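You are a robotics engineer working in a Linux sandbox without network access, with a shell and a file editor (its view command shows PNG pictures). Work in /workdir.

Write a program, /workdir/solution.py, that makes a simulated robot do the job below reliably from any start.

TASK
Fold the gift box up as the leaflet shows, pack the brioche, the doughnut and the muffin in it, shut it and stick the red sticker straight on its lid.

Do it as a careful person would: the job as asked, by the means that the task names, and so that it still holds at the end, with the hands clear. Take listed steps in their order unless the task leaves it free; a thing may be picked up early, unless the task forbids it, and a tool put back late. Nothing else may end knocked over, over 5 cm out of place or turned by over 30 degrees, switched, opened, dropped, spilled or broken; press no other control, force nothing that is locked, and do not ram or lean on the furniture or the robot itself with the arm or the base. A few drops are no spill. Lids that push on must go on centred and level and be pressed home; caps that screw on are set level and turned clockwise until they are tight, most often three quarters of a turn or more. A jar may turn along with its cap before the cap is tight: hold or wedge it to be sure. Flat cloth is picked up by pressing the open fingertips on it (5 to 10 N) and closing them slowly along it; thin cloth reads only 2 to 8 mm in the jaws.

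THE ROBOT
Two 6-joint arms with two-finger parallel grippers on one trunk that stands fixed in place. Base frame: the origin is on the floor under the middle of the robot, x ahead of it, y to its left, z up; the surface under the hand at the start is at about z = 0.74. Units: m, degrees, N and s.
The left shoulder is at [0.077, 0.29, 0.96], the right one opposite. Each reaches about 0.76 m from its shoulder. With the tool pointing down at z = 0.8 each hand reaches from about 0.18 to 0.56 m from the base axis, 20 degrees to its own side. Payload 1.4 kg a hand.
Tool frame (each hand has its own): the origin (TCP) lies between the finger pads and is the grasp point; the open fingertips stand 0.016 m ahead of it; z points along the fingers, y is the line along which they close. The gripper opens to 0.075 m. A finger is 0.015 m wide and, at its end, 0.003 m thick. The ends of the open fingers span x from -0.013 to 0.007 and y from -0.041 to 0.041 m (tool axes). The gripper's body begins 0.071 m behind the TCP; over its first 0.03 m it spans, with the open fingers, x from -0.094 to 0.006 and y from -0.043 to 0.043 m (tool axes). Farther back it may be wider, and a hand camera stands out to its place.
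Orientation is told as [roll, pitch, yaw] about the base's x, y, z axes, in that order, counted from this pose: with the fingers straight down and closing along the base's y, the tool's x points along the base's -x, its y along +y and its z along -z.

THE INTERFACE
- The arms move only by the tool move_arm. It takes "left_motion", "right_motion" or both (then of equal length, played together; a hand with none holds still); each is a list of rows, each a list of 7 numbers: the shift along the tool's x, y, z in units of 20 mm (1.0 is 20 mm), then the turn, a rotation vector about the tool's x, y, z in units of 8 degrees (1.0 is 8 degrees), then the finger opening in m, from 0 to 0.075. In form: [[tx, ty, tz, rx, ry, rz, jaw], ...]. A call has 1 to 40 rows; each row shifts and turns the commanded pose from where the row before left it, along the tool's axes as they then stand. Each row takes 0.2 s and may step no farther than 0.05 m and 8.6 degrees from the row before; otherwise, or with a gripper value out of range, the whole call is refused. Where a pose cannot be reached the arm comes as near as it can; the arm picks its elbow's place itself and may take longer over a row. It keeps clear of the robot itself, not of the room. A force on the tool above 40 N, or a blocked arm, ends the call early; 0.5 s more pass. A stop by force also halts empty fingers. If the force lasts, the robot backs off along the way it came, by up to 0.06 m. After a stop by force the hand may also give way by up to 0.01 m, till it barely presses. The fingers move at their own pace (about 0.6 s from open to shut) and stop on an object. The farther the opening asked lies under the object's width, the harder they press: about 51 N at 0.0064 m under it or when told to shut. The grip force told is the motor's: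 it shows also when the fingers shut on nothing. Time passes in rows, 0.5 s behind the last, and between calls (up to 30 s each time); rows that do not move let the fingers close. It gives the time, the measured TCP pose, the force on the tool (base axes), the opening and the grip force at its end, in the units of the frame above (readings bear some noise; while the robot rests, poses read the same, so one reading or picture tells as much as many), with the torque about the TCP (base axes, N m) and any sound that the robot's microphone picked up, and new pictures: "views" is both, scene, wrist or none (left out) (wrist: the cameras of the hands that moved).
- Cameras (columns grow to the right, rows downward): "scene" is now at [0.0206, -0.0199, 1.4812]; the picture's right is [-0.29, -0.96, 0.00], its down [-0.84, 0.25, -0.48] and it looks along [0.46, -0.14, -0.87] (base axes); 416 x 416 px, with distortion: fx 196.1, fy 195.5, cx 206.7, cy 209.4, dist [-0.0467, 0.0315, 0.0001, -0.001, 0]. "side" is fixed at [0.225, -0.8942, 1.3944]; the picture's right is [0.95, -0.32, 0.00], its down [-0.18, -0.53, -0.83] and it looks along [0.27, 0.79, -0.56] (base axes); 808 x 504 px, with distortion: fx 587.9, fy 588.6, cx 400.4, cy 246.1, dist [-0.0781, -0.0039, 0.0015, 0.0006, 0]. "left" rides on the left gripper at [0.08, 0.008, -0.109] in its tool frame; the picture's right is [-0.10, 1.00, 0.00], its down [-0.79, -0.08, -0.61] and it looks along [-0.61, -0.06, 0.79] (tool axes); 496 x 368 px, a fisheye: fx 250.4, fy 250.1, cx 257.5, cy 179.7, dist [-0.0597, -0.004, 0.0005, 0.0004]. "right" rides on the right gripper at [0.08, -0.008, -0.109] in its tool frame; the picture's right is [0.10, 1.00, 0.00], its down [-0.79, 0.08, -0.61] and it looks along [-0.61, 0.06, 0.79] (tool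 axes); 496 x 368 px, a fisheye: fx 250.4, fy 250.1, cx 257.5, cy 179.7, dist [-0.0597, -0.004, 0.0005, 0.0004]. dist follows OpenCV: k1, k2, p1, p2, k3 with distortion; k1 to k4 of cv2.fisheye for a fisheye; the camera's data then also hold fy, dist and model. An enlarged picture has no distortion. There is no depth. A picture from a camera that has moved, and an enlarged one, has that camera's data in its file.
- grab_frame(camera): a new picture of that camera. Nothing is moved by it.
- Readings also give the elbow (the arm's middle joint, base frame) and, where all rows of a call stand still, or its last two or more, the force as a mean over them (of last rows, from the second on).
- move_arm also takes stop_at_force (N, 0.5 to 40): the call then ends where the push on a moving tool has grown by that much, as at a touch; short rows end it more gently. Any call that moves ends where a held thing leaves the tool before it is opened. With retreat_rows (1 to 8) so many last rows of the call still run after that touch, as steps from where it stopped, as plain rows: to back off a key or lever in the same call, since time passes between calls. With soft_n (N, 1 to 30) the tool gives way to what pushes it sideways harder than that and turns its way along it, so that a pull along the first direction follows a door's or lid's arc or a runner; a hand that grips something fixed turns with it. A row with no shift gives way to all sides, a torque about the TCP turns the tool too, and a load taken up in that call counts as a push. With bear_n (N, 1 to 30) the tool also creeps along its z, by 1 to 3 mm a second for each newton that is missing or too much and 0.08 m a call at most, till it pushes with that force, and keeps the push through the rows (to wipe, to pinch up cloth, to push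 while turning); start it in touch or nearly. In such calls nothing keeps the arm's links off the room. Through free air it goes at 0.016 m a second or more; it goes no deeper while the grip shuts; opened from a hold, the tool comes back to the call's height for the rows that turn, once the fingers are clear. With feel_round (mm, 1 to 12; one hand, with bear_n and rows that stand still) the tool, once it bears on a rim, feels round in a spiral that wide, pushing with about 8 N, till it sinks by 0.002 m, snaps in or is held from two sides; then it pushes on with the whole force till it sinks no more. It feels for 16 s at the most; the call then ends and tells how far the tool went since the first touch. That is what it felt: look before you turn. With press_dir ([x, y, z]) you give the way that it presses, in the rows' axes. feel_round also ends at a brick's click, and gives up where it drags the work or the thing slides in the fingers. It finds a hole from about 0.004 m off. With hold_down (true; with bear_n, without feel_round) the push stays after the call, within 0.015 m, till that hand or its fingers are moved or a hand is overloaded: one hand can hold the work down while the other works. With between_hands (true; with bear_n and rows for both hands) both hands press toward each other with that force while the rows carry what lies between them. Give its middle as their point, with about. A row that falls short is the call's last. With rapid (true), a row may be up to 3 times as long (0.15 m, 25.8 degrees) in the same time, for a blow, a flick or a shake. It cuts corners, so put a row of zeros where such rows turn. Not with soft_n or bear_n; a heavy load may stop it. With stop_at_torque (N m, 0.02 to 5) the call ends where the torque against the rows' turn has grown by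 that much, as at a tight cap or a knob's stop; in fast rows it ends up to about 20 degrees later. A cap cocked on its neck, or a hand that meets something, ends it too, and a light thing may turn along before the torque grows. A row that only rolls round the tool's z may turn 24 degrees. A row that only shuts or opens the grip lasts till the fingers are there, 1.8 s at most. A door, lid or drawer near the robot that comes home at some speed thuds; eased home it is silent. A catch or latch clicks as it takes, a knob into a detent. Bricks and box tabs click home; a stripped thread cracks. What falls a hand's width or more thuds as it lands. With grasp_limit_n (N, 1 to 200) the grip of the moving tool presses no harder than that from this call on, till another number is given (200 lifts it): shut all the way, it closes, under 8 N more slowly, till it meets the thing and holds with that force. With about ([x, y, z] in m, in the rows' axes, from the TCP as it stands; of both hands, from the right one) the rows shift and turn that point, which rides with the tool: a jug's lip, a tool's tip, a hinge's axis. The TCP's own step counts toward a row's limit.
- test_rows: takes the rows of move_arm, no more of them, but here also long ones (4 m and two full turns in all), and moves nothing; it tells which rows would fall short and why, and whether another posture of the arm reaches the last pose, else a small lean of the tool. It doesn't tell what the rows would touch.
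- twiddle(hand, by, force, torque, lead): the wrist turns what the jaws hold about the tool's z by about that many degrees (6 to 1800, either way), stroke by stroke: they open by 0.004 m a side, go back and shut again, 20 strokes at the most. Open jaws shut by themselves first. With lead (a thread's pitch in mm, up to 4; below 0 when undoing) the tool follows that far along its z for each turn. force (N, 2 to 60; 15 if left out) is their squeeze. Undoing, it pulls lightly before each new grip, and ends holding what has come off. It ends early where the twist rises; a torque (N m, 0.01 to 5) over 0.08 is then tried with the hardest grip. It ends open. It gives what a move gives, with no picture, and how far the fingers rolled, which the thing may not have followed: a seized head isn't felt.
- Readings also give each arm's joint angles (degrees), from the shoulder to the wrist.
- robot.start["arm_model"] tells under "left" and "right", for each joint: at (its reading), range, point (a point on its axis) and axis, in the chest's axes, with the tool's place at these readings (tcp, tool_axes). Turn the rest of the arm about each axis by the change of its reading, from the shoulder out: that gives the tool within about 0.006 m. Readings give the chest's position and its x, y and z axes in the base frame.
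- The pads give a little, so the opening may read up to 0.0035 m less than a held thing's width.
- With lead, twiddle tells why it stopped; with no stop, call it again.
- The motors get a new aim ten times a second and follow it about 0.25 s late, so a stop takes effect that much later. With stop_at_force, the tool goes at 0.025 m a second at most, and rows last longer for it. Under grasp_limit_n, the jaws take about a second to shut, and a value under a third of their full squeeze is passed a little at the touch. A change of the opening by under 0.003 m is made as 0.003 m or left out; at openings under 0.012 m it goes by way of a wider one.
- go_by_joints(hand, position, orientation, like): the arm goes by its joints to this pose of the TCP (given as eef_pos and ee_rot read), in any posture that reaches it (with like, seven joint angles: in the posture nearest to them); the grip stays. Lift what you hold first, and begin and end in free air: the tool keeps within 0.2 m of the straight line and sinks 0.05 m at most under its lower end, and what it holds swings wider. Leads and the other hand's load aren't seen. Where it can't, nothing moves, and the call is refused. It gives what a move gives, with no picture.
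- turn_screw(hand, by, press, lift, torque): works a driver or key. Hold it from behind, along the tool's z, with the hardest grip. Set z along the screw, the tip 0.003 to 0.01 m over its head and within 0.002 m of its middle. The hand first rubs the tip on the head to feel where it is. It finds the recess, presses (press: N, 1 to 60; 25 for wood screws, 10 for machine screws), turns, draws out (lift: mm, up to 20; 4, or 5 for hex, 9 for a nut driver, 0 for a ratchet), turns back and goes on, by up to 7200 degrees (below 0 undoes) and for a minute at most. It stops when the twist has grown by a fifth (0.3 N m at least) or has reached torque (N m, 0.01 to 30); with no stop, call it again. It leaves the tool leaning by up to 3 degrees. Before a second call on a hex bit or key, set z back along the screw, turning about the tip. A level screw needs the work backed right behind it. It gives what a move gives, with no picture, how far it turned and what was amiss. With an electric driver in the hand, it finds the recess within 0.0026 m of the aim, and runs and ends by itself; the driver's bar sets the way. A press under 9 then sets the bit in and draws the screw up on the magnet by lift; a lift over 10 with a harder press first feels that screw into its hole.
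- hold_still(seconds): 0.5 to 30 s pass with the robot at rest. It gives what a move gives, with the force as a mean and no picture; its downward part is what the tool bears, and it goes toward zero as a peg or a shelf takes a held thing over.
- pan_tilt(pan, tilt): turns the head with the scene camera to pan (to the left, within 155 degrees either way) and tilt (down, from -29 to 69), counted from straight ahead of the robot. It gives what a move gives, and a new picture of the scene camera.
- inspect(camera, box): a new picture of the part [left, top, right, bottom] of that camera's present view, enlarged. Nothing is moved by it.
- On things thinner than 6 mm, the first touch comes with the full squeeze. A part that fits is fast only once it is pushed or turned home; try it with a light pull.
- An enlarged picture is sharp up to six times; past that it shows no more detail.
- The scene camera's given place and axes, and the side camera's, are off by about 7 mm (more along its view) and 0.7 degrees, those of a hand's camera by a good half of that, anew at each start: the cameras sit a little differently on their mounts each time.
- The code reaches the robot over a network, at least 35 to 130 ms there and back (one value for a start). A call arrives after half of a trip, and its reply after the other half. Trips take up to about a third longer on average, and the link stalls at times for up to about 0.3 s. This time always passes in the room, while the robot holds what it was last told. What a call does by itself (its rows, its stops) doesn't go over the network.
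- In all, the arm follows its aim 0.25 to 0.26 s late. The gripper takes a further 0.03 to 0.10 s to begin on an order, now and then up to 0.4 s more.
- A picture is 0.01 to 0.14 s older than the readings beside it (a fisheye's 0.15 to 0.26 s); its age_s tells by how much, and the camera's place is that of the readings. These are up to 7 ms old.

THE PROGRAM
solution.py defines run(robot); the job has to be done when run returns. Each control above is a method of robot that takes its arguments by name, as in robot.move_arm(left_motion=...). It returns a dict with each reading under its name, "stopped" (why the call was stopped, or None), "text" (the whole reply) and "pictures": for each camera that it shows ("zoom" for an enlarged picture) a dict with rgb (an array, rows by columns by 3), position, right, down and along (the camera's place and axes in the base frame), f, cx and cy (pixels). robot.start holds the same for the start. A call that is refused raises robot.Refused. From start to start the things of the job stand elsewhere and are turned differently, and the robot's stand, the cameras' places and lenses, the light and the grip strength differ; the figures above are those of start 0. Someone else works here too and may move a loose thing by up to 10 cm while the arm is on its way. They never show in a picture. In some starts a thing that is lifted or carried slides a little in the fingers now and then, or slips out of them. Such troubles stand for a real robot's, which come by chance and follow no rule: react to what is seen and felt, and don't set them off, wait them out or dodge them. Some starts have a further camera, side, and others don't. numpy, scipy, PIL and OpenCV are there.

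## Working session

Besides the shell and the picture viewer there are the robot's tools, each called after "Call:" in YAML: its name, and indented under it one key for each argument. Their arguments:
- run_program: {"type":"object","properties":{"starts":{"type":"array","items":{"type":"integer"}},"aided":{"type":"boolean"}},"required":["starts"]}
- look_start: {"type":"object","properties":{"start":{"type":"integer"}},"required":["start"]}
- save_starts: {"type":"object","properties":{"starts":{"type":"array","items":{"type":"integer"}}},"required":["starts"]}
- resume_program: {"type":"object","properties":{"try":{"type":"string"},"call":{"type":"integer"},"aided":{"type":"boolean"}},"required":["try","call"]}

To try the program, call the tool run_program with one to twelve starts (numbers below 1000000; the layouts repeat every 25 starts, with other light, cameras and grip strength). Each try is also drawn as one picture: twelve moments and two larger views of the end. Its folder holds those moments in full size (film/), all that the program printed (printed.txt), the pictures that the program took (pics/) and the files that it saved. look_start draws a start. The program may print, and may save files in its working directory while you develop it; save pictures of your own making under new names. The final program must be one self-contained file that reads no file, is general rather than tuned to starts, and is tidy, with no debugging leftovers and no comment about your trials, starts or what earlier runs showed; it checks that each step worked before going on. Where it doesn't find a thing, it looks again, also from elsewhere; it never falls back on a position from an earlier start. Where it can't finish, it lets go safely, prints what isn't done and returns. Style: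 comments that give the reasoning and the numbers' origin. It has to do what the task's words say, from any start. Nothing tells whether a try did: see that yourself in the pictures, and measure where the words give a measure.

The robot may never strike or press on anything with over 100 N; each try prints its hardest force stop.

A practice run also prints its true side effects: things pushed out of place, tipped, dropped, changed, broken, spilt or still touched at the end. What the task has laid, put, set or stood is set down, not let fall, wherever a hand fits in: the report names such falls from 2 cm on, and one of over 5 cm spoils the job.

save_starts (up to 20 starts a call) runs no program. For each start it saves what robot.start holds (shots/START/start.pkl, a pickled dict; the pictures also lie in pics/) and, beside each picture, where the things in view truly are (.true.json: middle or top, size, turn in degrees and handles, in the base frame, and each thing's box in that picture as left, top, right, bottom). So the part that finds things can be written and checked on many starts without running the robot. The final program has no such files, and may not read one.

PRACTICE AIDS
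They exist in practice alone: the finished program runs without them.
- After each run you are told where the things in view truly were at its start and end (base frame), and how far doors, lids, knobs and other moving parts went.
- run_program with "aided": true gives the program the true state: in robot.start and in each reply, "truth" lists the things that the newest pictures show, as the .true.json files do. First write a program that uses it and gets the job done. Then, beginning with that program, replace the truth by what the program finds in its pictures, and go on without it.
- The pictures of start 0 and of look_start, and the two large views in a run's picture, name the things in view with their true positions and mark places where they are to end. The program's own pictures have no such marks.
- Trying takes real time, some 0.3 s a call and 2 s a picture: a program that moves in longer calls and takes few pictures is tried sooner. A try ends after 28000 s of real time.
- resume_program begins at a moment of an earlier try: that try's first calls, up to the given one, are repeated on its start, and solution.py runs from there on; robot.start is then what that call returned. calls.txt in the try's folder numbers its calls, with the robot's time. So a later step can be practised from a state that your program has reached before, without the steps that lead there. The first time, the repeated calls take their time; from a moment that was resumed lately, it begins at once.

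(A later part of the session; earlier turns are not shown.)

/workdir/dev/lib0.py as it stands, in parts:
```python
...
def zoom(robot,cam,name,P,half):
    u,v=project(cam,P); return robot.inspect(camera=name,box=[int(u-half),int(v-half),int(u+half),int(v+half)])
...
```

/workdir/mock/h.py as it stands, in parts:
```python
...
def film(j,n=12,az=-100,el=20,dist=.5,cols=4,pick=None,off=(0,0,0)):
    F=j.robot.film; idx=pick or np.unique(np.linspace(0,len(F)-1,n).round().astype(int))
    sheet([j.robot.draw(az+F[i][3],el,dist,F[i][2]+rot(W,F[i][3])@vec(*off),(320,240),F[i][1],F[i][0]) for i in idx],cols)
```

Call:
run_program:
  starts: [353,354,331,332,333,334,335,336,337,338,339,340]

```text
start 353: the program ran to its end; ended at 1208 s after 802 calls; force stops 0; side effects: none; picture: runs/099_start353/film.png
truly, at the start (base frame, m): gift box middle [0.348, 0.002, 0.741], turned 8.0 degrees; brioche middle [0.245, 0.295, 0.757]; gift box inside top [0.348, 0.006, 0.742], turned 8.0 degrees; doughnut middle [0.336, 0.296, 0.758]; muffin middle [0.425, 0.292, 0.758]; red sticker middle [0.285, -0.377, 0.815], turned -86.0 degrees; gift box tuck flap middle [0.317, 0.235, 0.741], turned to -0.0 degrees (shut 90.0, open 0.0); gift box left front ear middle [0.224, -0.094, 0.741], turned to -0.0 degrees (shut 90.0, open 0.0); gift box lid middle [0.327, 0.16, 0.741], turned to -0.0 degrees (shut 90.0, open 0.0); gift box left outer wall middle [0.206, -0.017, 0.741], turned to -0.0 degrees (shut 90.0, open 0.0); gift box right lid wing middle [0.454, 0.178, 0.741], turned to 0.0 degrees (shut 90.0, open 0.0); gift box front wall middle [0.359, -0.077, 0.741], turned to 0.0 degrees (shut 90.0, open 0.0); gift box left wall top middle [0.176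, -0.021, 0.741], turned to -0.0 degrees (shut 90.0, open 0.0); gift box left inner wall middle [0.146, -0.025, 0.741], turned to -0.0 degrees (shut 90.0, open 0.0); gift box left back ear middle [0.203, 0.062, 0.741], turned to 0.0 degrees (shut 90.0, open 0.0); gift box back wall middle [0.338, 0.081, 0.741], turned to -0.0 degrees (shut 90.0, open 0.0)
truly, at the end (base frame, m): gift box middle [0.505, 0.057, 0.741], turned -93.0 degrees; brioche middle [0.245, 0.295, 0.757]; gift box inside top [0.509, 0.056, 0.742], turned -93.0 degrees; doughnut middle [0.408, 0.49, 0.758]; muffin middle [0.495, 0.481, 0.758]; red sticker middle [0.285, -0.377, 0.815], turned -86.0 degrees; label feeder middle [0.333, -0.374, 0.777], turned -86.0 degrees; cocoa bun packet middle [0.305, -0.64, 0.819], turned -90.0 degrees; sugared bun packet middle [0.395, -0.64, 0.819], turned -85.0 degrees; green label clip middle [0.21, -0.695, 0.777], turned -90.0 degrees; golden bun packet middle [0.485, -0.64, 0.819], turned -87.0 degrees; gift box left wall top middle [0.512, 0.208, 0.787], turned to 38.0 degrees (shut 90.0, open 0.0); gift box left inner wall middle [0.511, 0.182, 0.798], turned to 72.2 degrees (shut 90.0, open 0.0); gift box left front ear middle [0.476, 0.172, 0.771], turned to 88.3 degrees (shut 90.0, open 0.0); gift box left outer wall middle [0.511, 0.19, 0.763], turned to 50.4 degrees (shut 90.0, open 0.0); gift box left lid wing middle [0.584, 0.181, 0.847], turned to 1.1 degrees (shut 90.0, open 0.0)
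truly, parts that move: gift box tuck flap turns from 90 (shut) to 0 (open) degrees: -0 at the start, -0.1 to 0.2 on the way, 0.2 at the end; gift box left front ear turns from 90 (shut) to 0 (open) degrees: -0 at the start, -0.8 to 164.2 on the way, 88.3 at the end; gift box lid turns from 90 (shut) to 0 (open) degrees: -0 at the start, -2.5 to 8.6 on the way, 0.9 at the end; gift box left outer wall turns from 90 (shut) to 0 (open) degrees: -0 at the start, -0 to 91.7 on the way, 50.4 at the end; gift box right lid wing turns from 90 (shut) to 0 (open) degrees: 0 at the start, 0 to 1.9 on the way, 0.2 at the end; gift box front wall turns from 90 (shut) to 0 (open) degrees: 0 at the start, 0 to 138.5 on the way, 80.7 at the end; gift box left wall top turns from 90 (shut) to 0 (open) degrees: -0 at the start, -0 to 73.8 on the way, 38 at the end; gift box left inner wall turns from 90 (shut) to 0 (open) degrees: -0 at the start, -0 to 126.3 on the way, 72.2 at the end
Trying to build the side walls: the left side does not click home.
Trying to build the side walls: the right side does not click home.
Trying to build the side walls: the left side does not click home.
Trying to build the side walls: the right side does not click home.
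Trying to build the side walls: the left side does not click home.
Trying to build the side walls: the right side does not click home.
Not done: build the side walls; pack the pastries; bend the lid's wings; shut the lid; stick the sticker on.

start 354: the program ran to its end; ended at 1176 s after 755 calls; force stops 0; side effects: none; picture: runs/099_start354/film.png
truly, at the start (base frame, m): gift box middle [0.366, -0.069, 0.741], turned -77.0 degrees; brioche middle [0.295, 0.195, 0.757]; gift box inside top [0.37, -0.068, 0.742], turned -77.0 degrees; doughnut middle [0.386, 0.196, 0.758]; muffin middle [0.475, 0.192, 0.758]; red sticker middle [0.267, -0.427, 0.815], turned -104.0 degrees; label feeder middle [0.314, -0.438, 0.777], turned -104.0 degrees; gift box left inner wall middle [0.321, 0.13, 0.741], turned to 0.0 degrees (shut 90.0, open 0.0); gift box left wall top middle [0.328, 0.101, 0.741], turned to 0.0 degrees (shut 90.0, open 0.0); gift box left outer wall middle [0.335, 0.072, 0.741], turned to 0.0 degrees (shut 90.0, open 0.0); gift box left back ear middle [0.413, 0.081, 0.741], turned to 0.0 degrees (shut 90.0, open 0.0); gift box left lid wing middle [0.494, 0.092, 0.741], turned to 0.0 degrees (shut 90.0, open 0.0); gift box left front ear middle [0.26, 0.047, 0.741], turned to -0.0 degrees (shut 90.0, open 0.0); cocoa bun packet middle [0.355, -0.74, 0.819], turned -90.0 degrees; sugared bun packet middle [0.445, -0.74, 0.819], turned -85.0 degrees; gift box back wall middle [0.444, -0.051, 0.741], turned to -0.0 degrees (shut 90.0, open 0.0)
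truly, at the end (base frame, m): gift box middle [0.349, -0.016, 0.741], turned -96.0 degrees; brioche middle [0.338, -0.085, 0.759]; gift box inside top [0.353, -0.017, 0.742], turned -96.0 degrees; doughnut middle [0.351, -0.029, 0.76]; muffin middle [0.355, 0.028, 0.76]; red sticker middle [0.267, -0.427, 0.815], turned -104.0 degrees; label feeder middle [0.314, -0.438, 0.777], turned -104.0 degrees; gift box right wall top middle [0.337, -0.129, 0.797], turned to 90.5 degrees (shut 90.0, open 0.0); gift box right outer wall middle [0.337, -0.132, 0.769], turned to 89.5 degrees (shut 90.0, open 0.0); gift box right front ear middle [0.308, -0.126, 0.768], turned to 89.5 degrees (shut 90.0, open 0.0); gift box right inner wall middle [0.338, -0.127, 0.769], turned to 89.3 degrees (shut 90.0, open 0.0); gift box right lid wing middle [0.338, -0.121, 0.774], turned to 96.0 degrees (shut 90.0, open 0.0); gift box right back ear middle [0.366, -0.132, 0.767], turned to 89.5 degrees (shut 90.0, open 0.0); cocoa bun packet middle [0.355, -0.74, 0.819], turned -90.0 degrees; gift box left wall top middle [0.361, 0.097, 0.797], turned to 87.4 degrees (shut 90.0, open 0.0); gift box left front ear middle [0.331, 0.1, 0.768], turned to 89.5 degrees (shut 90.0, open 0.0)
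truly, parts that move: gift box left inner wall turns from 90 (shut) to 0 (open) degrees: 0 at the start, -0.1 to 107.9 on the way, 92 at the end; gift box left wall top turns from 90 (shut) to 0 (open) degrees: 0 at the start, -0.2 to 97.9 on the way, 87.4 at the end; gift box left outer wall turns from 90 (shut) to 0 (open) degrees: 0 at the start, -1.9 to 90.5 on the way, 89.5 at the end; gift box left back ear turns from 90 (shut) to 0 (open) degrees: 0 at the start, -2.8 to 156.1 on the way, 89.5 at the end; gift box left lid wing turns from 90 (shut) to 0 (open) degrees: 0 at the start, 0 to 172 on the way, 102 at the end; gift box left front ear turns from 90 (shut) to 0 (open) degrees: -0 at the start, -2.5 to 160.2 on the way, 89.5 at the end; gift box back wall turns from 90 (shut) to 0 (open) degrees: -0 at the start, -0 to 142.9 on the way, 91.3 at the end; gift box right inner wall turns from 90 (shut) to 0 (open) degrees: 0 at the start, 0 to 108.5 on the way, 89.3 at the end
Trying to stick the sticker on: an arm stopped: right hand out of reach, approached as far as the arm can: row 2 (row 2: the arm would meet the robot's body; short by 0.034 m and 0.0 degrees).
Trying to stick the sticker on: an arm stopped: right hand out of reach, approached as far as the arm can: row 21 (row 21: the arm would meet the robot's body; short by 0.033 m and 0.0 degrees).
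Trying to stick the sticker on: an arm stopped: right hand out of reach, approached as far as the arm can: row 23 (row 23: the arm would meet the robot's body; short by 0.032 m and 0.0 degrees).
Trying to stick the sticker on: an arm stopped: right hand out of reach, approached as far as the arm can: row 22 (row 22: the arm would meet the robot's body; short by 0.032 m and 0.0 degrees).
Trying to stick the sticker on: an arm stopped: right hand out of reach, approached as far as the arm can: row 2 (row 2: the arm would meet the robot's body; short by 0.032 m and 0.0 degrees).
Trying to stick the sticker on: an arm stopped: right hand out of reach, approached as far as the arm can: row 2 (row 2: the arm would meet the robot's body; short by 0.033 m and 0.0 degrees).
Not done: stick the sticker on.

start 331: the program ran to its end; ended at 1019 s after 723 calls; force stops 0; side effects: none; picture: runs/099_start331/film.png
truly, at the start (base frame, m): gift box middle [0.443, -0.08, 0.741], turned -80.0 degrees; brioche middle [0.345, 0.195, 0.757]; gift box inside top [0.447, -0.08, 0.742], turned -80.0 degrees; doughnut middle [0.436, 0.196, 0.758]; muffin middle [0.525, 0.192, 0.758]; red sticker middle [0.502, -0.349, 0.815], turned -129.0 degrees; gift box left inner wall middle [0.407, 0.121, 0.741], turned to 0.0 degrees (shut 90.0, open 0.0); gift box left wall top middle [0.412, 0.091, 0.741], turned to 0.0 degrees (shut 90.0, open 0.0); gift box left outer wall middle [0.418, 0.062, 0.741], turned to 0.0 degrees (shut 90.0, open 0.0); gift box left front ear middle [0.342, 0.04, 0.741], turned to -0.0 degrees (shut 90.0, open 0.0); gift box left back ear middle [0.496, 0.067, 0.741], turned to 0.0 degrees (shut 90.0, open 0.0); gift box left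 lid wing middle [0.578, 0.074, 0.741], turned to 0.0 degrees (shut 90.0, open 0.0); gift box front wall middle [0.364, -0.094, 0.741], turned to 0.0 degrees (shut 90.0, open 0.0); gift box back wall middle [0.522, -0.066, 0.741], turned to -0.0 degrees (shut 90.0, open 0.0); label feeder middle [0.539, -0.379, 0.777], turned -129.0 degrees; gift box right front ear middle [0.389, -0.228, 0.741], turned to -0.0 degrees (shut 90.0, open 0.0)
truly, at the end (base frame, m): gift box middle [0.365, 0.022, 0.741], turned -84.0 degrees; brioche middle [0.372, -0.05, 0.759]; gift box inside top [0.369, 0.023, 0.742], turned -84.0 degrees; doughnut middle [0.356, 0.004, 0.76]; muffin middle [0.358, 0.064, 0.76]; red sticker middle [0.362, 0.024, 0.796], turned -83.0 degrees; label feeder middle [0.539, -0.379, 0.777], turned -129.0 degrees; gift box left wall top middle [0.353, 0.135, 0.797], turned to 87.5 degrees (shut 90.0, open 0.0); gift box left outer wall middle [0.352, 0.137, 0.769], turned to 89.5 degrees (shut 90.0, open 0.0); gift box left front ear middle [0.323, 0.132, 0.768], turned to 89.5 degrees (shut 90.0, open 0.0); gift box left inner wall middle [0.353, 0.132, 0.77], turned to 92.0 degrees (shut 90.0, open 0.0); gift box left lid wing middle [0.353, 0.128, 0.774], turned to 92.8 degrees (shut 90.0, open 0.0); gift box left back ear middle [0.381, 0.138, 0.767], turned to 89.5 degrees (shut 90.0, open 0.0); gift box right wall top middle [0.378, -0.091, 0.797], turned to 90.1 degrees (shut 90.0, open 0.0); gift box right front ear middle [0.348, -0.094, 0.768], turned to 89.5 degrees (shut 90.0, open 0.0); cocoa bun packet middle [0.405, -0.74, 0.819], turned -90.0 degrees
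truly, parts that move: gift box left inner wall turns from 90 (shut) to 0 (open) degrees: 0 at the start, -0.2 to 108 on the way, 92 at the end; gift box left wall top turns from 90 (shut) to 0 (open) degrees: 0 at the start, -0.3 to 96.5 on the way, 87.5 at the end; gift box left outer wall turns from 90 (shut) to 0 (open) degrees: 0 at the start, -2.3 to 91 on the way, 89.5 at the end; gift box left front ear turns from 90 (shut) to 0 (open) degrees: -0 at the start, -0.3 to 163.4 on the way, 89.5 at the end; gift box left back ear turns from 90 (shut) to 0 (open) degrees: 0 at the start, -2.5 to 157.8 on the way, 89.5 at the end; gift box left lid wing turns from 90 (shut) to 0 (open) degrees: 0 at the start, 0 to 172 on the way, 92.8 at the end; gift box front wall turns from 90 (shut) to 0 (open) degrees: 0 at the start, 0 to 136.9 on the way, 89.4 at the end; gift box back wall turns from 90 (shut) to 0 (open) degrees: -0 at the start, -0 to 142.6 on the way, 91.1 at the end
Done.

start 332: the program ran to its end; ended at 976 s after 640 calls; force stops 0; side effects: none; picture: runs/099_start332/film.png
truly, at the start (base frame, m): gift box middle [0.316, -0.031, 0.741], turned -139.0 degrees; brioche middle [0.245, 0.195, 0.757]; gift box inside top [0.318, -0.034, 0.742], turned -139.0 degrees; doughnut middle [0.336, 0.196, 0.758]; muffin middle [0.425, 0.192, 0.758]; red sticker middle [0.429, -0.406, 0.815], turned -129.0 degrees; gift box left front ear middle [0.366, 0.117, 0.741], turned to -0.0 degrees (shut 90.0, open 0.0); gift box front wall middle [0.263, 0.029, 0.741], turned to 0.0 degrees (shut 90.0, open 0.0); gift box left outer wall middle [0.424, 0.064, 0.741], turned to 0.0 degrees (shut 90.0, open 0.0); gift box left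 wall top middle [0.447, 0.084, 0.741], turned to 0.0 degrees (shut 90.0, open 0.0); gift box left inner wall middle [0.469, 0.103, 0.741], turned to 0.0 degrees (shut 90.0, open 0.0); label feeder middle [0.466, -0.437, 0.777], turned -129.0 degrees; gift box left back ear middle [0.47, 0.0, 0.741], turned to 0.0 degrees (shut 90.0, open 0.0); gift box back wall middle [0.368, -0.091, 0.741], turned to -0.0 degrees (shut 90.0, open 0.0); gift box right front ear middle [0.162, -0.062, 0.741], turned to -0.0 degrees (shut 90.0, open 0.0); gift box right lid wing middle [0.325, -0.236, 0.741], turned to 0.0 degrees (shut 90.0, open 0.0)
truly, at the end (base frame, m): gift box middle [0.374, 0.025, 0.741], turned -82.0 degrees; brioche middle [0.378, -0.043, 0.759]; gift box inside top [0.378, 0.025, 0.742], turned -82.0 degrees; doughnut middle [0.372, 0.014, 0.76]; muffin middle [0.362, 0.072, 0.76]; red sticker middle [0.373, 0.027, 0.796], turned -81.0 degrees; label feeder middle [0.466, -0.437, 0.777], turned -129.0 degrees; gift box left wall top middle [0.358, 0.137, 0.797], turned to 88.9 degrees (shut 90.0, open 0.0); gift box left outer wall middle [0.358, 0.14, 0.769], turned to 89.5 degrees (shut 90.0, open 0.0); gift box left front ear middle [0.329, 0.133, 0.768], turned to 89.5 degrees (shut 90.0, open 0.0); gift box left inner wall middle [0.359, 0.135, 0.77], turned to 90.5 degrees (shut 90.0, open 0.0); gift box left lid wing middle [0.359, 0.129, 0.774], turned to 94.8 degrees (shut 90.0, open 0.0); gift box left back ear middle [0.387, 0.141, 0.767], turned to 89.5 degrees (shut 90.0, open 0.0); cocoa bun packet middle [0.305, -0.74, 0.819], turned -90.0 degrees; gift box right wall top middle [0.39, -0.088, 0.797], turned to 91.4 degrees (shut 90.0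, open 0.0); sugared bun packet middle [0.395, -0.74, 0.819], turned -85.0 degrees
truly, parts that move: gift box left front ear turns from 90 (shut) to 0 (open) degrees: -0 at the start, -1.4 to 164.5 on the way, 89.5 at the end; gift box front wall turns from 90 (shut) to 0 (open) degrees: 0 at the start, 0 to 127.4 on the way, 89.3 at the end; gift box left outer wall turns from 90 (shut) to 0 (open) degrees: 0 at the start, -4.6 to 90.5 on the way, 89.5 at the end; gift box left wall top turns from 90 (shut) to 0 (open) degrees: 0 at the start, -0.2 to 94.9 on the way, 88.9 at the end; gift box left inner wall turns from 90 (shut) to 0 (open) degrees: 0 at the start, -0.1 to 108.7 on the way, 90.5 at the end; gift box left back ear turns from 90 (shut) to 0 (open) degrees: 0 at the start, -2.7 to 152.9 on the way, 89.5 at the end; gift box back wall turns from 90 (shut) to 0 (open) degrees: -0 at the start, -0 to 142.7 on the way, 91.1 at the end; gift box right front ear turns from 90 (shut) to 0 (open) degrees: -0 at the start, -0 to 155.9 on the way, 89.5 at the end
Done.

start 333: the program ran to its end; ended at 1157 s after 770 calls; force stops 2, the hardest at 89 N; side effects: none; picture: runs/099_start333/film.png
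truly, at the start (base frame, m): gift box middle [0.447, -0.003, 0.741], turned -161.0 degrees; brioche middle [0.295, 0.245, 0.757]; gift box inside top [0.449, -0.007, 0.742], turned -161.0 degrees; doughnut middle [0.386, 0.246, 0.758]; muffin middle [0.475, 0.242, 0.758]; red sticker middle [0.474, -0.385, 0.815], turned -127.0 degrees; gift box right front ear middle [0.293, 0.027, 0.741], turned to -0.0 degrees (shut 90.0, open 0.0); gift box front wall middle [0.421, 0.072, 0.741], turned to 0.0 degrees (shut 90.0, open 0.0); label feeder middle [0.512, -0.414, 0.777], turned -127.0 degrees; cocoa bun packet middle [0.355, -0.69, 0.819], turned -90.0 degrees; gift box right outer wall middle [0.311, -0.05, 0.741], turned to 0.0 degrees (shut 90.0, open 0.0); gift box right wall top middle [0.282, -0.06, 0.741], turned to 0.0 degrees (shut 90.0, open 0.0); gift box right inner wall middle [0.254, -0.07, 0.741], turned to 0.0 degrees (shut 90.0, open 0.0); sugared bun packet middle [0.445, -0.69, 0.819], turned -85.0 degrees; gift box right lid wing middle [0.378, -0.196, 0.741], turned to 0.0 degrees (shut 90.0, open 0.0); gift box left front ear middle [0.55, 0.115, 0.741], turned to -0.0 degrees (shut 90.0, open 0.0)
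truly, at the end (base frame, m): gift box middle [0.352, -0.069, 0.741], turned -97.0 degrees; brioche middle [0.341, -0.135, 0.759]; doughnut middle [0.358, -0.08, 0.76]; muffin middle [0.359, -0.022, 0.76]; red sticker middle [0.352, -0.069, 0.796], turned -97.0 degrees; gift box right wall top middle [0.338, -0.181, 0.797], turned to 89.2 degrees (shut 90.0, open 0.0); label feeder middle [0.512, -0.414, 0.777], turned -127.0 degrees; gift box right outer wall middle [0.337, -0.184, 0.769], turned to 89.5 degrees (shut 90.0, open 0.0); gift box right front ear middle [0.308, -0.178, 0.768], turned to 89.5 degrees (shut 90.0, open 0.0); gift box right inner wall middle [0.338, -0.179, 0.77], turned to 90.6 degrees (shut 90.0, open 0.0); gift box right lid wing middle [0.338, -0.173, 0.774], turned to 94.8 degrees (shut 90.0, open 0.0); gift box right back ear middle [0.366, -0.185, 0.767], turned to 89.5 degrees (shut 90.0, open 0.0); cocoa bun packet middle [0.355, -0.69, 0.819], turned -90.0 degrees; sugared bun packet middle [0.445, -0.69, 0.819], turned -85.0 degrees; green label clip middle [0.26, -0.745, 0.777], turned -90.0 degrees; gift box lid middle [0.352, -0.069, 0.795], turned to 91.3 degrees (shut 90.0, open 0.0)
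truly, parts that move: gift box right front ear turns from 90 (shut) to 0 (open) degrees: -0 at the start, -1.5 to 157.9 on the way, 89.5 at the end; gift box front wall turns from 90 (shut) to 0 (open) degrees: 0 at the start, 0 to 134.7 on the way, 89.4 at the end; gift box right outer wall turns from 90 (shut) to 0 (open) degrees: 0 at the start, -3.6 to 90.5 on the way, 89.5 at the end; gift box right wall top turns from 90 (shut) to 0 (open) degrees: 0 at the start, -0.3 to 103.2 on the way, 89.2 at the end; gift box right inner wall turns from 90 (shut) to 0 (open) degrees: 0 at the start, -0.2 to 103.1 on the way, 90.6 at the end; gift box right lid wing turns from 90 (shut) to 0 (open) degrees: 0 at the start, 0 to 172 on the way, 94.8 at the end; gift box left front ear turns from 90 (shut) to 0 (open) degrees: -0 at the start, -0 to 160.4 on the way, 89.5 at the end; gift box tuck flap turns from 90 (shut) to 0 (open) degrees: -0 at the start, -1.3 to 132.1 on the way, 88.3 at the end
Trying to raise the back wall: an arm stopped: stopped in row 2 (right hand): the force on the tool passed its limit at 89 N (the readings are from after the stop); the commanded pose is now the measured one.
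Done.

start 334: the program ran to its end; ended at 1146 s after 789 calls; force stops 1, the hardest at 40 N; side effects: none; picture: runs/099_start334/film.png
truly, at the start (base frame, m): gift box middle [0.466, 0.171, 0.741], turned -139.0 degrees; brioche middle [0.345, 0.345, 0.757]; gift box inside top [0.468, 0.168, 0.742], turned -139.0 degrees; doughnut middle [0.436, 0.346, 0.758]; muffin middle [0.524, 0.338, 0.76]; red sticker middle [0.467, -0.347, 0.815], turned -61.0 degrees; label feeder middle [0.509, -0.324, 0.777], turned -61.0 degrees; cocoa bun packet middle [0.405, -0.59, 0.819], turned -90.0 degrees; gift box front wall middle [0.414, 0.231, 0.741], turned to 0.0 degrees (shut 90.0, open 0.0); gift box right front ear middle [0.311, 0.141, 0.741], turned to -0.0 degrees (shut 90.0, open 0.0); green label clip middle [0.31, -0.645, 0.777], turned -90.0 degrees; sugared bun packet middle [0.495, -0.59, 0.819], turned -85.0 degrees; gift box left front ear middle [0.518, 0.319, 0.741], turned to 1.1 degrees (shut 90.0, open 0.0); gift box right outer wall middle [0.357, 0.077, 0.741], turned to 0.0 degrees (shut 90.0, open 0.0); gift box right wall top middle [0.334, 0.057, 0.741], turned to 0.0 degrees (shut 90.0, open 0.0); gift box right inner wall middle [0.311, 0.037, 0.741], turned to -0.0 degrees (shut 90.0, open 0.0)
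truly, at the end (base frame, m): gift box middle [0.387, 0.092, 0.741], turned -62.0 degrees; brioche middle [0.419, 0.032, 0.759]; gift box inside top [0.391, 0.094, 0.742], turned -62.0 degrees; doughnut middle [0.393, 0.084, 0.76]; muffin middle [0.359, 0.134, 0.758]; red sticker middle [0.386, 0.089, 0.796], turned -60.0 degrees; cocoa bun packet middle [0.405, -0.59, 0.819], turned -90.0 degrees; gift box left wall top middle [0.333, 0.192, 0.797], turned to 82.4 degrees (shut 90.0, open 0.0); green label clip middle [0.31, -0.645, 0.777], turned -90.0 degrees; gift box left back ear middle [0.359, 0.205, 0.767], turned to 89.5 degrees (shut 90.0, open 0.0); gift box left outer wall middle [0.332, 0.194, 0.769], turned to 89.6 degrees (shut 90.0, open 0.0); label feeder middle [0.509, -0.324, 0.777], turned -61.0 degrees; gift box left inner wall middle [0.334, 0.189, 0.77], turned to 97.0 degrees (shut 90.0, open 0.0); gift box left lid wing middle [0.337, 0.184, 0.774], turned to 95.1 degrees (shut 90.0, open 0.0); gift box left front ear middle [0.307, 0.178, 0.768], turned to 89.5 degrees (shut 90.0, open 0.0); sugared bun packet middle [0.495, -0.59, 0.819], turned -85.0 degrees
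truly, parts that move: gift box front wall turns from 90 (shut) to 0 (open) degrees: 0 at the start, -1.5 to 138 on the way, 89.4 at the end; gift box right front ear turns from 90 (shut) to 0 (open) degrees: -0 at the start, -2 to 158.3 on the way, 89.5 at the end; gift box left front ear turns from 90 (shut) to 0 (open) degrees: 1.1 at the start, -3.3 to 165.6 on the way, 89.5 at the end; gift box right outer wall turns from 90 (shut) to 0 (open) degrees: 0 at the start, -3.3 to 90.5 on the way, 89.5 at the end; gift box right wall top turns from 90 (shut) to 0 (open) degrees: 0 at the start, -0.2 to 103.4 on the way, 87.6 at the end; gift box right inner wall turns from 90 (shut) to 0 (open) degrees: -0 at the start, -0.3 to 108 on the way, 92.3 at the end; gift box left outer wall turns from 90 (shut) to 0 (open) degrees: 0 at the start, -0.2 to 90.5 on the way, 89.6 at the end; gift box left wall top turns from 90 (shut) to 0 (open) degrees: -0 at the start, -0.1 to 89.7 on the way, 82.4 at the end
Trying to raise the front wall: an arm stopped: stopped in row 1 (left hand): the force on the tool passed its limit at 40 N (the readings are from after the stop); the commanded pose is now the measured one.
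Done.

start 335: the program ran to its end; ended at 1138 s after 752 calls; force stops 0; side effects: none; picture: runs/099_start335/film.png
truly, at the start (base frame, m): gift box middle [0.417, 0.034, 0.741], turned -82.0 degrees; brioche middle [0.345, 0.295, 0.757]; gift box inside top [0.421, 0.034, 0.742], turned -82.0 degrees; doughnut middle [0.436, 0.296, 0.758]; muffin middle [0.525, 0.292, 0.758]; red sticker middle [0.527, -0.259, 0.815], turned -93.0 degrees; gift box left inner wall middle [0.387, 0.236, 0.741], turned to 0.0 degrees (shut 90.0, open 0.0); gift box left wall top middle [0.391, 0.206, 0.741], turned to 0.0 degrees (shut 90.0, open 0.0); gift box left front ear middle [0.319, 0.157, 0.741], turned to -0.0 degrees (shut 90.0, open 0.0); gift box left outer wall middle [0.396, 0.176, 0.741], turned to 0.0 degrees (shut 90.0, open 0.0); gift box left back ear middle [0.474, 0.18, 0.741], turned to 0.0 degrees (shut 90.0, open 0.0); cocoa bun packet middle [0.405, -0.64, 0.819], turned -90.0 degrees; gift box front wall middle [0.338, 0.022, 0.741], turned to 0.0 degrees (shut 90.0, open 0.0); gift box left lid wing middle [0.557, 0.184, 0.741], turned to 0.0 degrees (shut 90.0, open 0.0); green label clip middle [0.31, -0.695, 0.777], turned -90.0 degrees; sugared bun packet middle [0.495, -0.64, 0.819], turned -85.0 degrees
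truly, at the end (base frame, m): gift box middle [0.372, 0.027, 0.741], turned -90.0 degrees; brioche middle [0.372, -0.042, 0.759]; gift box inside top [0.376, 0.027, 0.742], turned -90.0 degrees; doughnut middle [0.359, 0.013, 0.76]; muffin middle [0.367, 0.07, 0.76]; red sticker middle [0.371, 0.029, 0.796], turned -89.0 degrees; cocoa bun packet middle [0.405, -0.64, 0.819], turned -90.0 degrees; gift box left wall top middle [0.372, 0.141, 0.797], turned to 84.7 degrees (shut 90.0, open 0.0); green label clip middle [0.31, -0.695, 0.777], turned -90.0 degrees; gift box left front ear middle [0.342, 0.141, 0.768], turned to 89.5 degrees (shut 90.0, open 0.0); gift box left outer wall middle [0.372, 0.144, 0.769], turned to 89.5 degrees (shut 90.0, open 0.0); sugared bun packet middle [0.495, -0.64, 0.819], turned -85.0 degrees; gift box left inner wall middle [0.372, 0.138, 0.77], turned to 94.5 degrees (shut 90.0, open 0.0); gift box left lid wing middle [0.371, 0.134, 0.774], turned to 93.7 degrees (shut 90.0, open 0.0); gift box left back ear middle [0.401, 0.141, 0.767], turned to 89.5 degrees (shut 90.0, open 0.0); gift box right wall top middle [0.372, -0.086, 0.797], turned to 87.0 degrees (shut 90.0, open 0.0)
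truly, parts that move: gift box left inner wall turns from 90 (shut) to 0 (open) degrees: 0 at the start, 0 to 107.4 on the way, 94.5 at the end; gift box left wall top turns from 90 (shut) to 0 (open) degrees: 0 at the start, 0 to 87.7 on the way, 84.7 at the end; gift box left front ear turns from 90 (shut) to 0 (open) degrees: -0 at the start, -0.8 to 163.8 on the way, 89.5 at the end; gift box left outer wall turns from 90 (shut) to 0 (open) degrees: 0 at the start, 0 to 90.8 on the way, 89.5 at the end; gift box left back ear turns from 90 (shut) to 0 (open) degrees: 0 at the start, 0 to 157.2 on the way, 89.5 at the end; gift box front wall turns from 90 (shut) to 0 (open) degrees: 0 at the start, -0.9 to 137.9 on the way, 89.4 at the end; gift box left lid wing turns from 90 (shut) to 0 (open) degrees: 0 at the start, -0.1 to 172 on the way, 93.7 at the end; gift box right inner wall turns from 90 (shut) to 0 (open) degrees: 0 at the start, -0.1 to 108.4 on the way, 92.8 at the end
Done.

start 336: the program ran to its end; ended at 1015 s after 690 calls; force stops 0; side effects: none; picture: runs/099_start336/film.png
truly, at the start (base frame, m): gift box middle [0.482, -0.107, 0.741], turned -91.0 degrees; brioche middle [0.395, 0.195, 0.757]; gift box inside top [0.486, -0.107, 0.742], turned -91.0 degrees; doughnut middle [0.486, 0.196, 0.758]; muffin middle [0.575, 0.192, 0.758]; red sticker middle [0.468, -0.466, 0.815], turned -123.0 degrees; gift box left front ear middle [0.406, 0.03, 0.741], turned to -0.0 degrees (shut 90.0, open 0.0); gift box left inner wall middle [0.485, 0.097, 0.741], turned to 0.0 degrees (shut 90.0, open 0.0); gift box left wall top middle [0.484, 0.068, 0.741], turned to 0.0 degrees (shut 90.0, open 0.0); gift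 box left outer wall middle [0.484, 0.037, 0.741], turned to 0.0 degrees (shut 90.0, open 0.0); gift box front wall middle [0.402, -0.106, 0.741], turned to 0.0 degrees (shut 90.0, open 0.0); gift box left back ear middle [0.562, 0.028, 0.741], turned to 0.0 degrees (shut 90.0, open 0.0); label feeder middle [0.508, -0.492, 0.777], turned -123.0 degrees; gift box back wall middle [0.562, -0.108, 0.741], turned to -0.0 degrees (shut 90.0, open 0.0); gift box right front ear middle [0.402, -0.242, 0.741], turned to -0.0 degrees (shut 90.0, open 0.0); gift box left lid wing middle [0.644, 0.019, 0.741], turned to 0.0 degrees (shut 90.0, open 0.0)
truly, at the end (base frame, m): gift box middle [0.388, -0.086, 0.741], turned -99.0 degrees; brioche middle [0.37, -0.159, 0.759]; gift box inside top [0.392, -0.086, 0.742], turned -99.0 degrees; doughnut middle [0.384, -0.104, 0.759]; muffin middle [0.391, -0.049, 0.76]; red sticker middle [0.388, -0.086, 0.796], turned -99.0 degrees; gift box right wall top middle [0.37, -0.198, 0.797], turned to 87.2 degrees (shut 90.0, open 0.0); gift box right front ear middle [0.341, -0.193, 0.768], turned to 89.5 degrees (shut 90.0, open 0.0); label feeder middle [0.508, -0.492, 0.777], turned -123.0 degrees; gift box right outer wall middle [0.37, -0.2, 0.769], turned to 89.5 degrees (shut 90.0, open 0.0); gift box right inner wall middle [0.371, -0.195, 0.77], turned to 92.1 degrees (shut 90.0, open 0.0); gift box right lid wing middle [0.371, -0.191, 0.774], turned to 92.9 degrees (shut 90.0, open 0.0); gift box right back ear middle [0.399, -0.202, 0.767], turned to 89.5 degrees (shut 90.0, open 0.0); gift box lid middle [0.389, -0.086, 0.795], turned to 91.4 degrees (shut 90.0, open 0.0); cocoa bun packet middle [0.455, -0.74, 0.819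], turned -90.0 degrees; gift box front wall middle [0.337, -0.077, 0.769], turned to 89.4 degrees (shut 90.0, open 0.0)
truly, parts that move: gift box left front ear turns from 90 (shut) to 0 (open) degrees: -0 at the start, -0.7 to 146.4 on the way, 89.5 at the end; gift box left inner wall turns from 90 (shut) to 0 (open) degrees: 0 at the start, 0 to 102.1 on the way, 91.8 at the end; gift box left wall top turns from 90 (shut) to 0 (open) degrees: 0 at the start, -0.1 to 102.9 on the way, 88.1 at the end; gift box left outer wall turns from 90 (shut) to 0 (open) degrees: 0 at the start, 0 to 90.5 on the way, 89.5 at the end; gift box front wall turns from 90 (shut) to 0 (open) degrees: 0 at the start, -1.4 to 138.1 on the way, 89.4 at the end; gift box left back ear turns from 90 (shut) to 0 (open) degrees: 0 at the start, -0.3 to 169.6 on the way, 89.5 at the end; gift box back wall turns from 90 (shut) to 0 (open) degrees: -0 at the start, -0.2 to 142.7 on the way, 90.9 at the end; gift box right front ear turns from 90 (shut) to 0 (open) degrees: -0 at the start, -1.3 to 159.4 on the way, 89.5 at the end
Trying to raise the back wall: an arm stopped: stopped in row 1 (left hand): the arm was blocked (hand on something outside); the commanded pose is now the measured one.
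Done.

start 337: the program ran to its end; ended at 1235 s after 842 calls; force stops 0; side effects: none; picture: runs/099_start337/film.png
truly, at the start (base frame, m): gift box middle [0.288, -0.14, 0.741], turned -78.0 degrees; brioche middle [0.245, 0.145, 0.757]; gift box inside top [0.292, -0.139, 0.742], turned -78.0 degrees; doughnut middle [0.336, 0.146, 0.758]; muffin middle [0.425, 0.142, 0.758]; red sticker middle [0.374, -0.492, 0.815], turned -103.0 degrees; gift box right outer wall middle [0.319, -0.28, 0.741], turned to 0.0 degrees (shut 90.0, open 0.0); gift box left wall top middle [0.251, 0.031, 0.741], turned to 0.0 degrees (shut 90.0, open 0.0); gift box left outer wall middle [0.257, 0.001, 0.741], turned to 0.0 degrees (shut 90.0, open 0.0); gift box left inner wall middle [0.244, 0.06, 0.741], turned to 0.0 degrees (shut 90.0, open 0.0); gift box right wall top middle [0.325, -0.31, 0.741], turned to 0.0 degrees (shut 90.0, open 0.0); gift box right front ear middle [0.241, -0.289, 0.741], turned to -0.0 degrees (shut 90.0, open 0.0); gift box left back ear middle [0.335, 0.01, 0.741], turned to 0.0 degrees (shut 90.0, open 0.0); gift box right inner wall middle [0.332, -0.339, 0.741], turned to 0.0 degrees (shut 90.0, open 0.0); gift box right back ear middle [0.394, -0.256, 0.741], turned to 0.0 degrees (shut 90.0, open 0.0); gift box left front ear middle [0.182, -0.023, 0.741], turned to -0.0 degrees (shut 90.0, open 0.0)
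truly, at the end (base frame, m): gift box middle [0.371, -0.019, 0.741], turned -100.0 degrees; brioche middle [0.355, -0.081, 0.759]; gift box inside top [0.375, -0.02, 0.742], turned -100.0 degrees; doughnut middle [0.358, -0.017, 0.76]; muffin middle [0.379, 0.04, 0.76]; red sticker middle [0.373, -0.02, 0.796], turned -100.0 degrees; label feeder middle [0.421, -0.502, 0.777], turned -103.0 degrees; gift box right wall top middle [0.351, -0.131, 0.797], turned to 92.8 degrees (shut 90.0, open 0.0); gift box right outer wall middle [0.35, -0.133, 0.769], turned to 89.5 degrees (shut 90.0, open 0.0); gift box right front ear middle [0.321, -0.126, 0.768], turned to 89.5 degrees (shut 90.0, open 0.0); gift box right inner wall middle [0.351, -0.129, 0.769], turned to 87.1 degrees (shut 90.0, open 0.0); gift box right lid wing middle [0.352, -0.123, 0.774], turned to 95.4 degrees (shut 90.0, open 0.0); gift box right back ear middle [0.379, -0.136, 0.767], turned to 89.5 degrees (shut 90.0, open 0.0); scrap tray middle [0.42, 0.67, 0.755], turned -90.0 degrees; gift box left wall top middle [0.392, 0.093, 0.797], turned to 84.9 degrees (shut 90.0, open 0.0); gift box left front ear middle [0.362, 0.098, 0.768], turned to 89.5 degrees (shut 90.0, open 0.0)
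truly, parts that move: gift box right outer wall turns from 90 (shut) to 0 (open) degrees: 0 at the start, -4.3 to 90.5 on the way, 89.5 at the end; gift box left wall top turns from 90 (shut) to 0 (open) degrees: 0 at the start, 0 to 87.3 on the way, 84.9 at the end; gift box left outer wall turns from 90 (shut) to 0 (open) degrees: 0 at the start, 0 to 91.5 on the way, 89.5 at the end; gift box left inner wall turns from 90 (shut) to 0 (open) degrees: 0 at the start, 0 to 109 on the way, 94.3 at the end; gift box right wall top turns from 90 (shut) to 0 (open) degrees: 0 at the start, -0.1 to 103.5 on the way, 92.8 at the end; gift box right front ear turns from 90 (shut) to 0 (open) degrees: -0 at the start, -1.2 to 160.4 on the way, 89.5 at the end; gift box left back ear turns from 90 (shut) to 0 (open) degrees: 0 at the start, -0.3 to 162.2 on the way, 89.5 at the end; gift box right inner wall turns from 90 (shut) to 0 (open) degrees: 0 at the start, 0 to 102.9 on the way, 87.1 at the end
Trying to pack the pastries: not in the box: muffin.
Done.

start 338: the program ran to its end; ended at 970 s after 655 calls; force stops 0; side effects: none; picture: runs/099_start338/film.png
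truly, at the start (base frame, m): gift box middle [0.405, -0.119, 0.741], turned -118.0 degrees; brioche middle [0.345, 0.245, 0.757]; gift box inside top [0.408, -0.121, 0.742], turned -118.0 degrees; doughnut middle [0.436, 0.246, 0.758]; muffin middle [0.525, 0.242, 0.758]; red sticker middle [0.328, -0.447, 0.815], turned -60.0 degrees; label feeder middle [0.37, -0.424, 0.777], turned -60.0 degrees; cocoa bun packet middle [0.405, -0.69, 0.819], turned -90.0 degrees; gift box left front ear middle [0.399, 0.038, 0.741], turned to -0.0 degrees (shut 90.0, open 0.0); green label clip middle [0.31, -0.745, 0.777], turned -90.0 degrees; sugared bun packet middle [0.495, -0.69, 0.819], turned -85.0 degrees; gift box left wall top middle [0.486, 0.035, 0.741], turned to 0.0 degrees (shut 90.0, open 0.0); gift box left inner wall middle [0.5, 0.061, 0.741], turned to 0.0 degrees (shut 90.0, open 0.0); gift box left outer wall middle [0.472, 0.008, 0.741], turned to 0.0 degrees (shut 90.0, open 0.0); gift box front wall middle [0.334, -0.081, 0.741], turned to 0.0 degrees (shut 90.0, open 0.0); gift box right inner wall middle [0.309, -0.299, 0.741], turned to 0.0 degrees (shut 90.0, open 0.0)
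truly, at the end (base frame, m): gift box middle [0.363, -0.008, 0.741], turned -60.0 degrees; brioche middle [0.403, -0.064, 0.759]; gift box inside top [0.366, -0.006, 0.742], turned -60.0 degrees; doughnut middle [0.375, -0.016, 0.759]; muffin middle [0.34, 0.03, 0.76]; red sticker middle [0.362, -0.011, 0.796], turned -59.0 degrees; label feeder middle [0.37, -0.424, 0.777], turned -60.0 degrees; cocoa bun packet middle [0.405, -0.69, 0.819], turned -90.0 degrees; gift box right front ear middle [0.394, -0.121, 0.768], turned to 89.5 degrees (shut 90.0, open 0.0); gift box right wall top middle [0.42, -0.106, 0.797], turned to 87.9 degrees (shut 90.0, open 0.0); gift box left wall top middle [0.305, 0.09, 0.797], turned to 85.2 degrees (shut 90.0, open 0.0); gift box left back ear middle [0.33, 0.105, 0.767], turned to 89.5 degrees (shut 90.0, open 0.0); green label clip middle [0.31, -0.745, 0.777], turned -90.0 degrees; gift box right outer wall middle [0.421, -0.108, 0.769], turned to 89.5 degrees (shut 90.0, open 0.0); gift box left outer wall middle [0.304, 0.092, 0.769], turned to 89.5 degrees (shut 90.0, open 0.0); gift box right lid wing middle [0.415, -0.099, 0.774], turned to 95.1 degrees (shut 90.0, open 0.0)
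truly, parts that move: gift box left front ear turns from 90 (shut) to 0 (open) degrees: -0 at the start, -2.3 to 164.3 on the way, 89.5 at the end; gift box left wall top turns from 90 (shut) to 0 (open) degrees: 0 at the start, -0.3 to 90 on the way, 85.2 at the end; gift box left inner wall turns from 90 (shut) to 0 (open) degrees: 0 at the start, -0.2 to 104.6 on the way, 94.1 at the end; gift box left outer wall turns from 90 (shut) to 0 (open) degrees: 0 at the start, -4.6 to 90.8 on the way, 89.5 at the end; gift box front wall turns from 90 (shut) to 0 (open) degrees: 0 at the start, 0 to 137.1 on the way, 89.3 at the end; gift box right inner wall turns from 90 (shut) to 0 (open) degrees: 0 at the start, 0 to 107.5 on the way, 92 at the end; gift box right wall top turns from 90 (shut) to 0 (open) degrees: 0 at the start, 0 to 103.6 on the way, 87.9 at the end; gift box right back ear turns from 90 (shut) to 0 (open) degrees: 0 at the start, 0 to 157.3 on the way, 89.5 at the end
Done.

start 339: the program ran to its end; ended at 688 s after 467 calls; force stops 1, the hardest at 40 N; side effects: none; picture: runs/099_start339/film.png
truly, at the start (base frame, m): gift box middle [0.403, 0.035, 0.741], turned -70.0 degrees; brioche middle [0.345, 0.345, 0.757]; gift box inside top [0.406, 0.036, 0.742], turned -70.0 degrees; doughnut middle [0.436, 0.346, 0.758]; muffin middle [0.525, 0.342, 0.758]; red sticker middle [0.524, -0.257, 0.815], turned -73.0 degrees; gift box left inner wall middle [0.333, 0.227, 0.741], turned to 0.0 degrees (shut 90.0, open 0.0); cocoa bun packet middle [0.405, -0.59, 0.819], turned -90.0 degrees; gift box left wall top middle [0.343, 0.199, 0.741], turned to 0.0 degrees (shut 90.0, open 0.0); gift box left back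 ear middle [0.43, 0.189, 0.741], turned to 0.0 degrees (shut 90.0, open 0.0); gift box left outer wall middle [0.353, 0.17, 0.741], turned to 0.0 degrees (shut 90.0, open 0.0); green label clip middle [0.31, -0.645, 0.777], turned -90.0 degrees; gift box left lid wing middle [0.509, 0.21, 0.741], turned to 0.0 degrees (shut 90.0, open 0.0); sugared bun packet middle [0.495, -0.59, 0.819], turned -85.0 degrees; gift box left front ear middle [0.283, 0.136, 0.741], turned to -0.0 degrees (shut 90.0, open 0.0); gift box right front ear middle [0.376, -0.12, 0.741], turned to -0.0 degrees (shut 90.0, open 0.0)
truly, at the end (base frame, m): gift box middle [0.362, 0.192, 0.741], turned -74.0 degrees; brioche middle [0.374, 0.124, 0.759]; gift box inside top [0.366, 0.193, 0.742], turned -74.0 degrees; doughnut middle [0.344, 0.176, 0.76]; muffin middle [0.525, 0.342, 0.758]; red sticker middle [0.524, -0.257, 0.815], turned -73.0 degrees; gift box left lid wing middle [0.376, 0.33, 0.849], turned to 1.1 degrees (shut 90.0, open 0.0); gift box left wall top middle [0.33, 0.301, 0.797], turned to 85.6 degrees (shut 90.0, open 0.0); gift box left outer wall middle [0.329, 0.303, 0.769], turned to 89.5 degrees (shut 90.0, open 0.0); gift box left inner wall middle [0.331, 0.298, 0.77], turned to 94.0 degrees (shut 90.0, open 0.0); gift box left front ear middle [0.302, 0.293, 0.767], turned to 89.5 degrees (shut 90.0, open 0.0); gift box left back ear middle [0.358, 0.309, 0.768], turned to 89.5 degrees (shut 90.0, open 0.0); gift box tuck flap middle [0.413, 0.207, 0.924], turned to 0.1 degrees (shut 90.0, open 0.0); gift box lid middle [0.412, 0.207, 0.848], turned to 0.4 degrees (shut 90.0, open 0.0); cocoa bun packet middle [0.405, -0.59, 0.819], turned -90.0 degrees; green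 label clip middle [0.31, -0.645, 0.777], turned -90.0 degrees
truly, parts that move: gift box left inner wall turns from 90 (shut) to 0 (open) degrees: 0 at the start, -0.2 to 109 on the way, 94 at the end; gift box left wall top turns from 90 (shut) to 0 (open) degrees: 0 at the start, -0.2 to 87.6 on the way, 85.6 at the end; gift box left back ear turns from 90 (shut) to 0 (open) degrees: 0 at the start, -1.8 to 156 on the way, 89.5 at the end; gift box left outer wall turns from 90 (shut) to 0 (open) degrees: 0 at the start, -5.7 to 90.6 on the way, 89.5 at the end; gift box left lid wing turns from 90 (shut) to 0 (open) degrees: 0 at the start, 0 to 2.7 on the way, 1.1 at the end; gift box left front ear turns from 90 (shut) to 0 (open) degrees: -0 at the start, -2.8 to 162.6 on the way, 89.5 at the end; gift box right front ear turns from 90 (shut) to 0 (open) degrees: -0 at the start, -0.1 to 170.6 on the way, 89.5 at the end; gift box right inner wall turns from 90 (shut) to 0 (open) degrees: 0 at the start, 0 to 107.9 on the way, 87.5 at the end
Trying to pack the pastries: the left hand cannot reach.
Trying to pack the pastries: the left hand cannot reach.
Trying to pack the pastries: the left hand cannot reach.
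Trying to pack the pastries: the left hand cannot reach.
Trying to pack the pastries: the left hand cannot reach.
Trying to pack the pastries: the left hand cannot reach.
Not done: pack the pastries; bend the lid's wings; shut the lid; stick the sticker on.

start 340: the program ran to its end; ended at 1008 s after 700 calls; force stops 0; side effects: none; picture: runs/099_start340/film.png
truly, at the start (base frame, m): gift box middle [0.464, -0.205, 0.741], turned -120.0 degrees; brioche middle [0.395, 0.145, 0.757]; gift box inside top [0.467, -0.207, 0.742], turned -120.0 degrees; doughnut middle [0.486, 0.146, 0.758]; muffin middle [0.575, 0.142, 0.758]; red sticker middle [0.352, -0.507, 0.815], turned -78.0 degrees; label feeder middle [0.399, -0.497, 0.777], turned -78.0 degrees; gift box left front ear middle [0.465, -0.048, 0.741], turned to -0.0 degrees (shut 90.0, open 0.0); gift box right inner wall middle [0.361, -0.381, 0.741], turned to 0.0 degrees (shut 90.0, open 0.0); gift box front wall middle [0.395, -0.164, 0.741], turned to 0.0 degrees (shut 90.0, open 0.0); gift box right wall top middle [0.376, -0.355, 0.741], turned to 0.0 degrees (shut 90.0, open 0.0); gift box right outer wall middle [0.391, -0.329, 0.741], turned to 0.0 degrees (shut 90.0, open 0.0); gift box right front ear middle [0.327, -0.283, 0.741], turned to -0.0 degrees (shut 90.0, open 0.0); gift box left outer wall middle [0.536, -0.08, 0.741], turned to 0.0 degrees (shut 90.0, open 0.0); gift box left wall top middle [0.552, -0.054, 0.741], turned to 0.0 degrees (shut 90.0, open 0.0); gift box right back ear middle [0.463, -0.362, 0.741], turned to 0.0 degrees (shut 90.0, open 0.0)
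truly, at the end (base frame, m): gift box middle [0.4, -0.073, 0.741], turned -71.0 degrees; brioche middle [0.415, -0.14, 0.759]; gift box inside top [0.404, -0.072, 0.742], turned -71.0 degrees; doughnut middle [0.412, -0.079, 0.76]; muffin middle [0.374, -0.022, 0.76]; red sticker middle [0.402, -0.076, 0.796], turned -71.0 degrees; label feeder middle [0.399, -0.497, 0.777], turned -78.0 degrees; gift box right front ear middle [0.408, -0.191, 0.768], turned to 89.5 degrees (shut 90.0, open 0.0); gift box right wall top middle [0.436, -0.181, 0.797], turned to 90.2 degrees (shut 90.0, open 0.0); gift box right outer wall middle [0.437, -0.183, 0.769], turned to 89.5 degrees (shut 90.0, open 0.0); gift box right inner wall middle [0.436, -0.179, 0.77], turned to 89.3 degrees (shut 90.0, open 0.0); gift box right lid wing middle [0.434, -0.173, 0.774], turned to 95.9 degrees (shut 90.0, open 0.0); gift box right back ear middle [0.464, -0.172, 0.767], turned to 89.5 degrees (shut 90.0, open 0.0); gift box front wall middle [0.35, -0.09, 0.769], turned to 89.4 degrees (shut 90.0, open 0.0); gift box tuck flap middle [0.352, -0.09, 0.768], turned to 88.1 degrees (shut 90.0, open 0.0); gift box lid middle [0.4, -0.073, 0.795], turned to 91.5 degrees (shut 90.0, open 0.0)
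truly, parts that move: gift box left front ear turns from 90 (shut) to 0 (open) degrees: -0 at the start, -0.6 to 162.4 on the way, 89.5 at the end; gift box right inner wall turns from 90 (shut) to 0 (open) degrees: 0 at the start, 0 to 107.8 on the way, 89.3 at the end; gift box front wall turns from 90 (shut) to 0 (open) degrees: 0 at the start, 0 to 137.5 on the way, 89.4 at the end; gift box right wall top turns from 90 (shut) to 0 (open) degrees: 0 at the start, -0.1 to 101 on the way, 90.2 at the end; gift box right outer wall turns from 90 (shut) to 0 (open) degrees: 0 at the start, 0 to 90.7 on the way, 89.5 at the end; gift box right front ear turns from 90 (shut) to 0 (open) degrees: -0 at the start, -0.1 to 164.7 on the way, 89.5 at the end; gift box left outer wall turns from 90 (shut) to 0 (open) degrees: 0 at the start, -1.9 to 90.5 on the way, 89.5 at the end; gift box left wall top turns from 90 (shut) to 0 (open) degrees: 0 at the start, -0.2 to 103.5 on the way, 88.8 at the end
Done.
```

```bash
cd /workdir; cmp solution.py /tmp/solution_099.py && echo same; python3 - <<'E'
import cv2,numpy as np
ims=[]
for r in (353,354,331,332,333,334,335,336,337,338,339,340):
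    im=cv2.imread(f'/workdir/runs/099_start{r}/film.png')
    import glob
    f=sorted(glob.glob(f'/workdir/runs/099_start{r}/pics/*zoom.png'))[-1]
    im=cv2.resize(cv2.imread(f),(300,300),interpolation=cv2.INTER_AREA); cv2.putText(im,str(r),(4,18),0,0.6,(0,255,255),2); ims.append(im)
cv2.imwrite('/workdir/dev/m.png',np.vstack([np.hstack(ims[i:i+4]) for i in range(0,12,4)]))
E
```

```text
same
```

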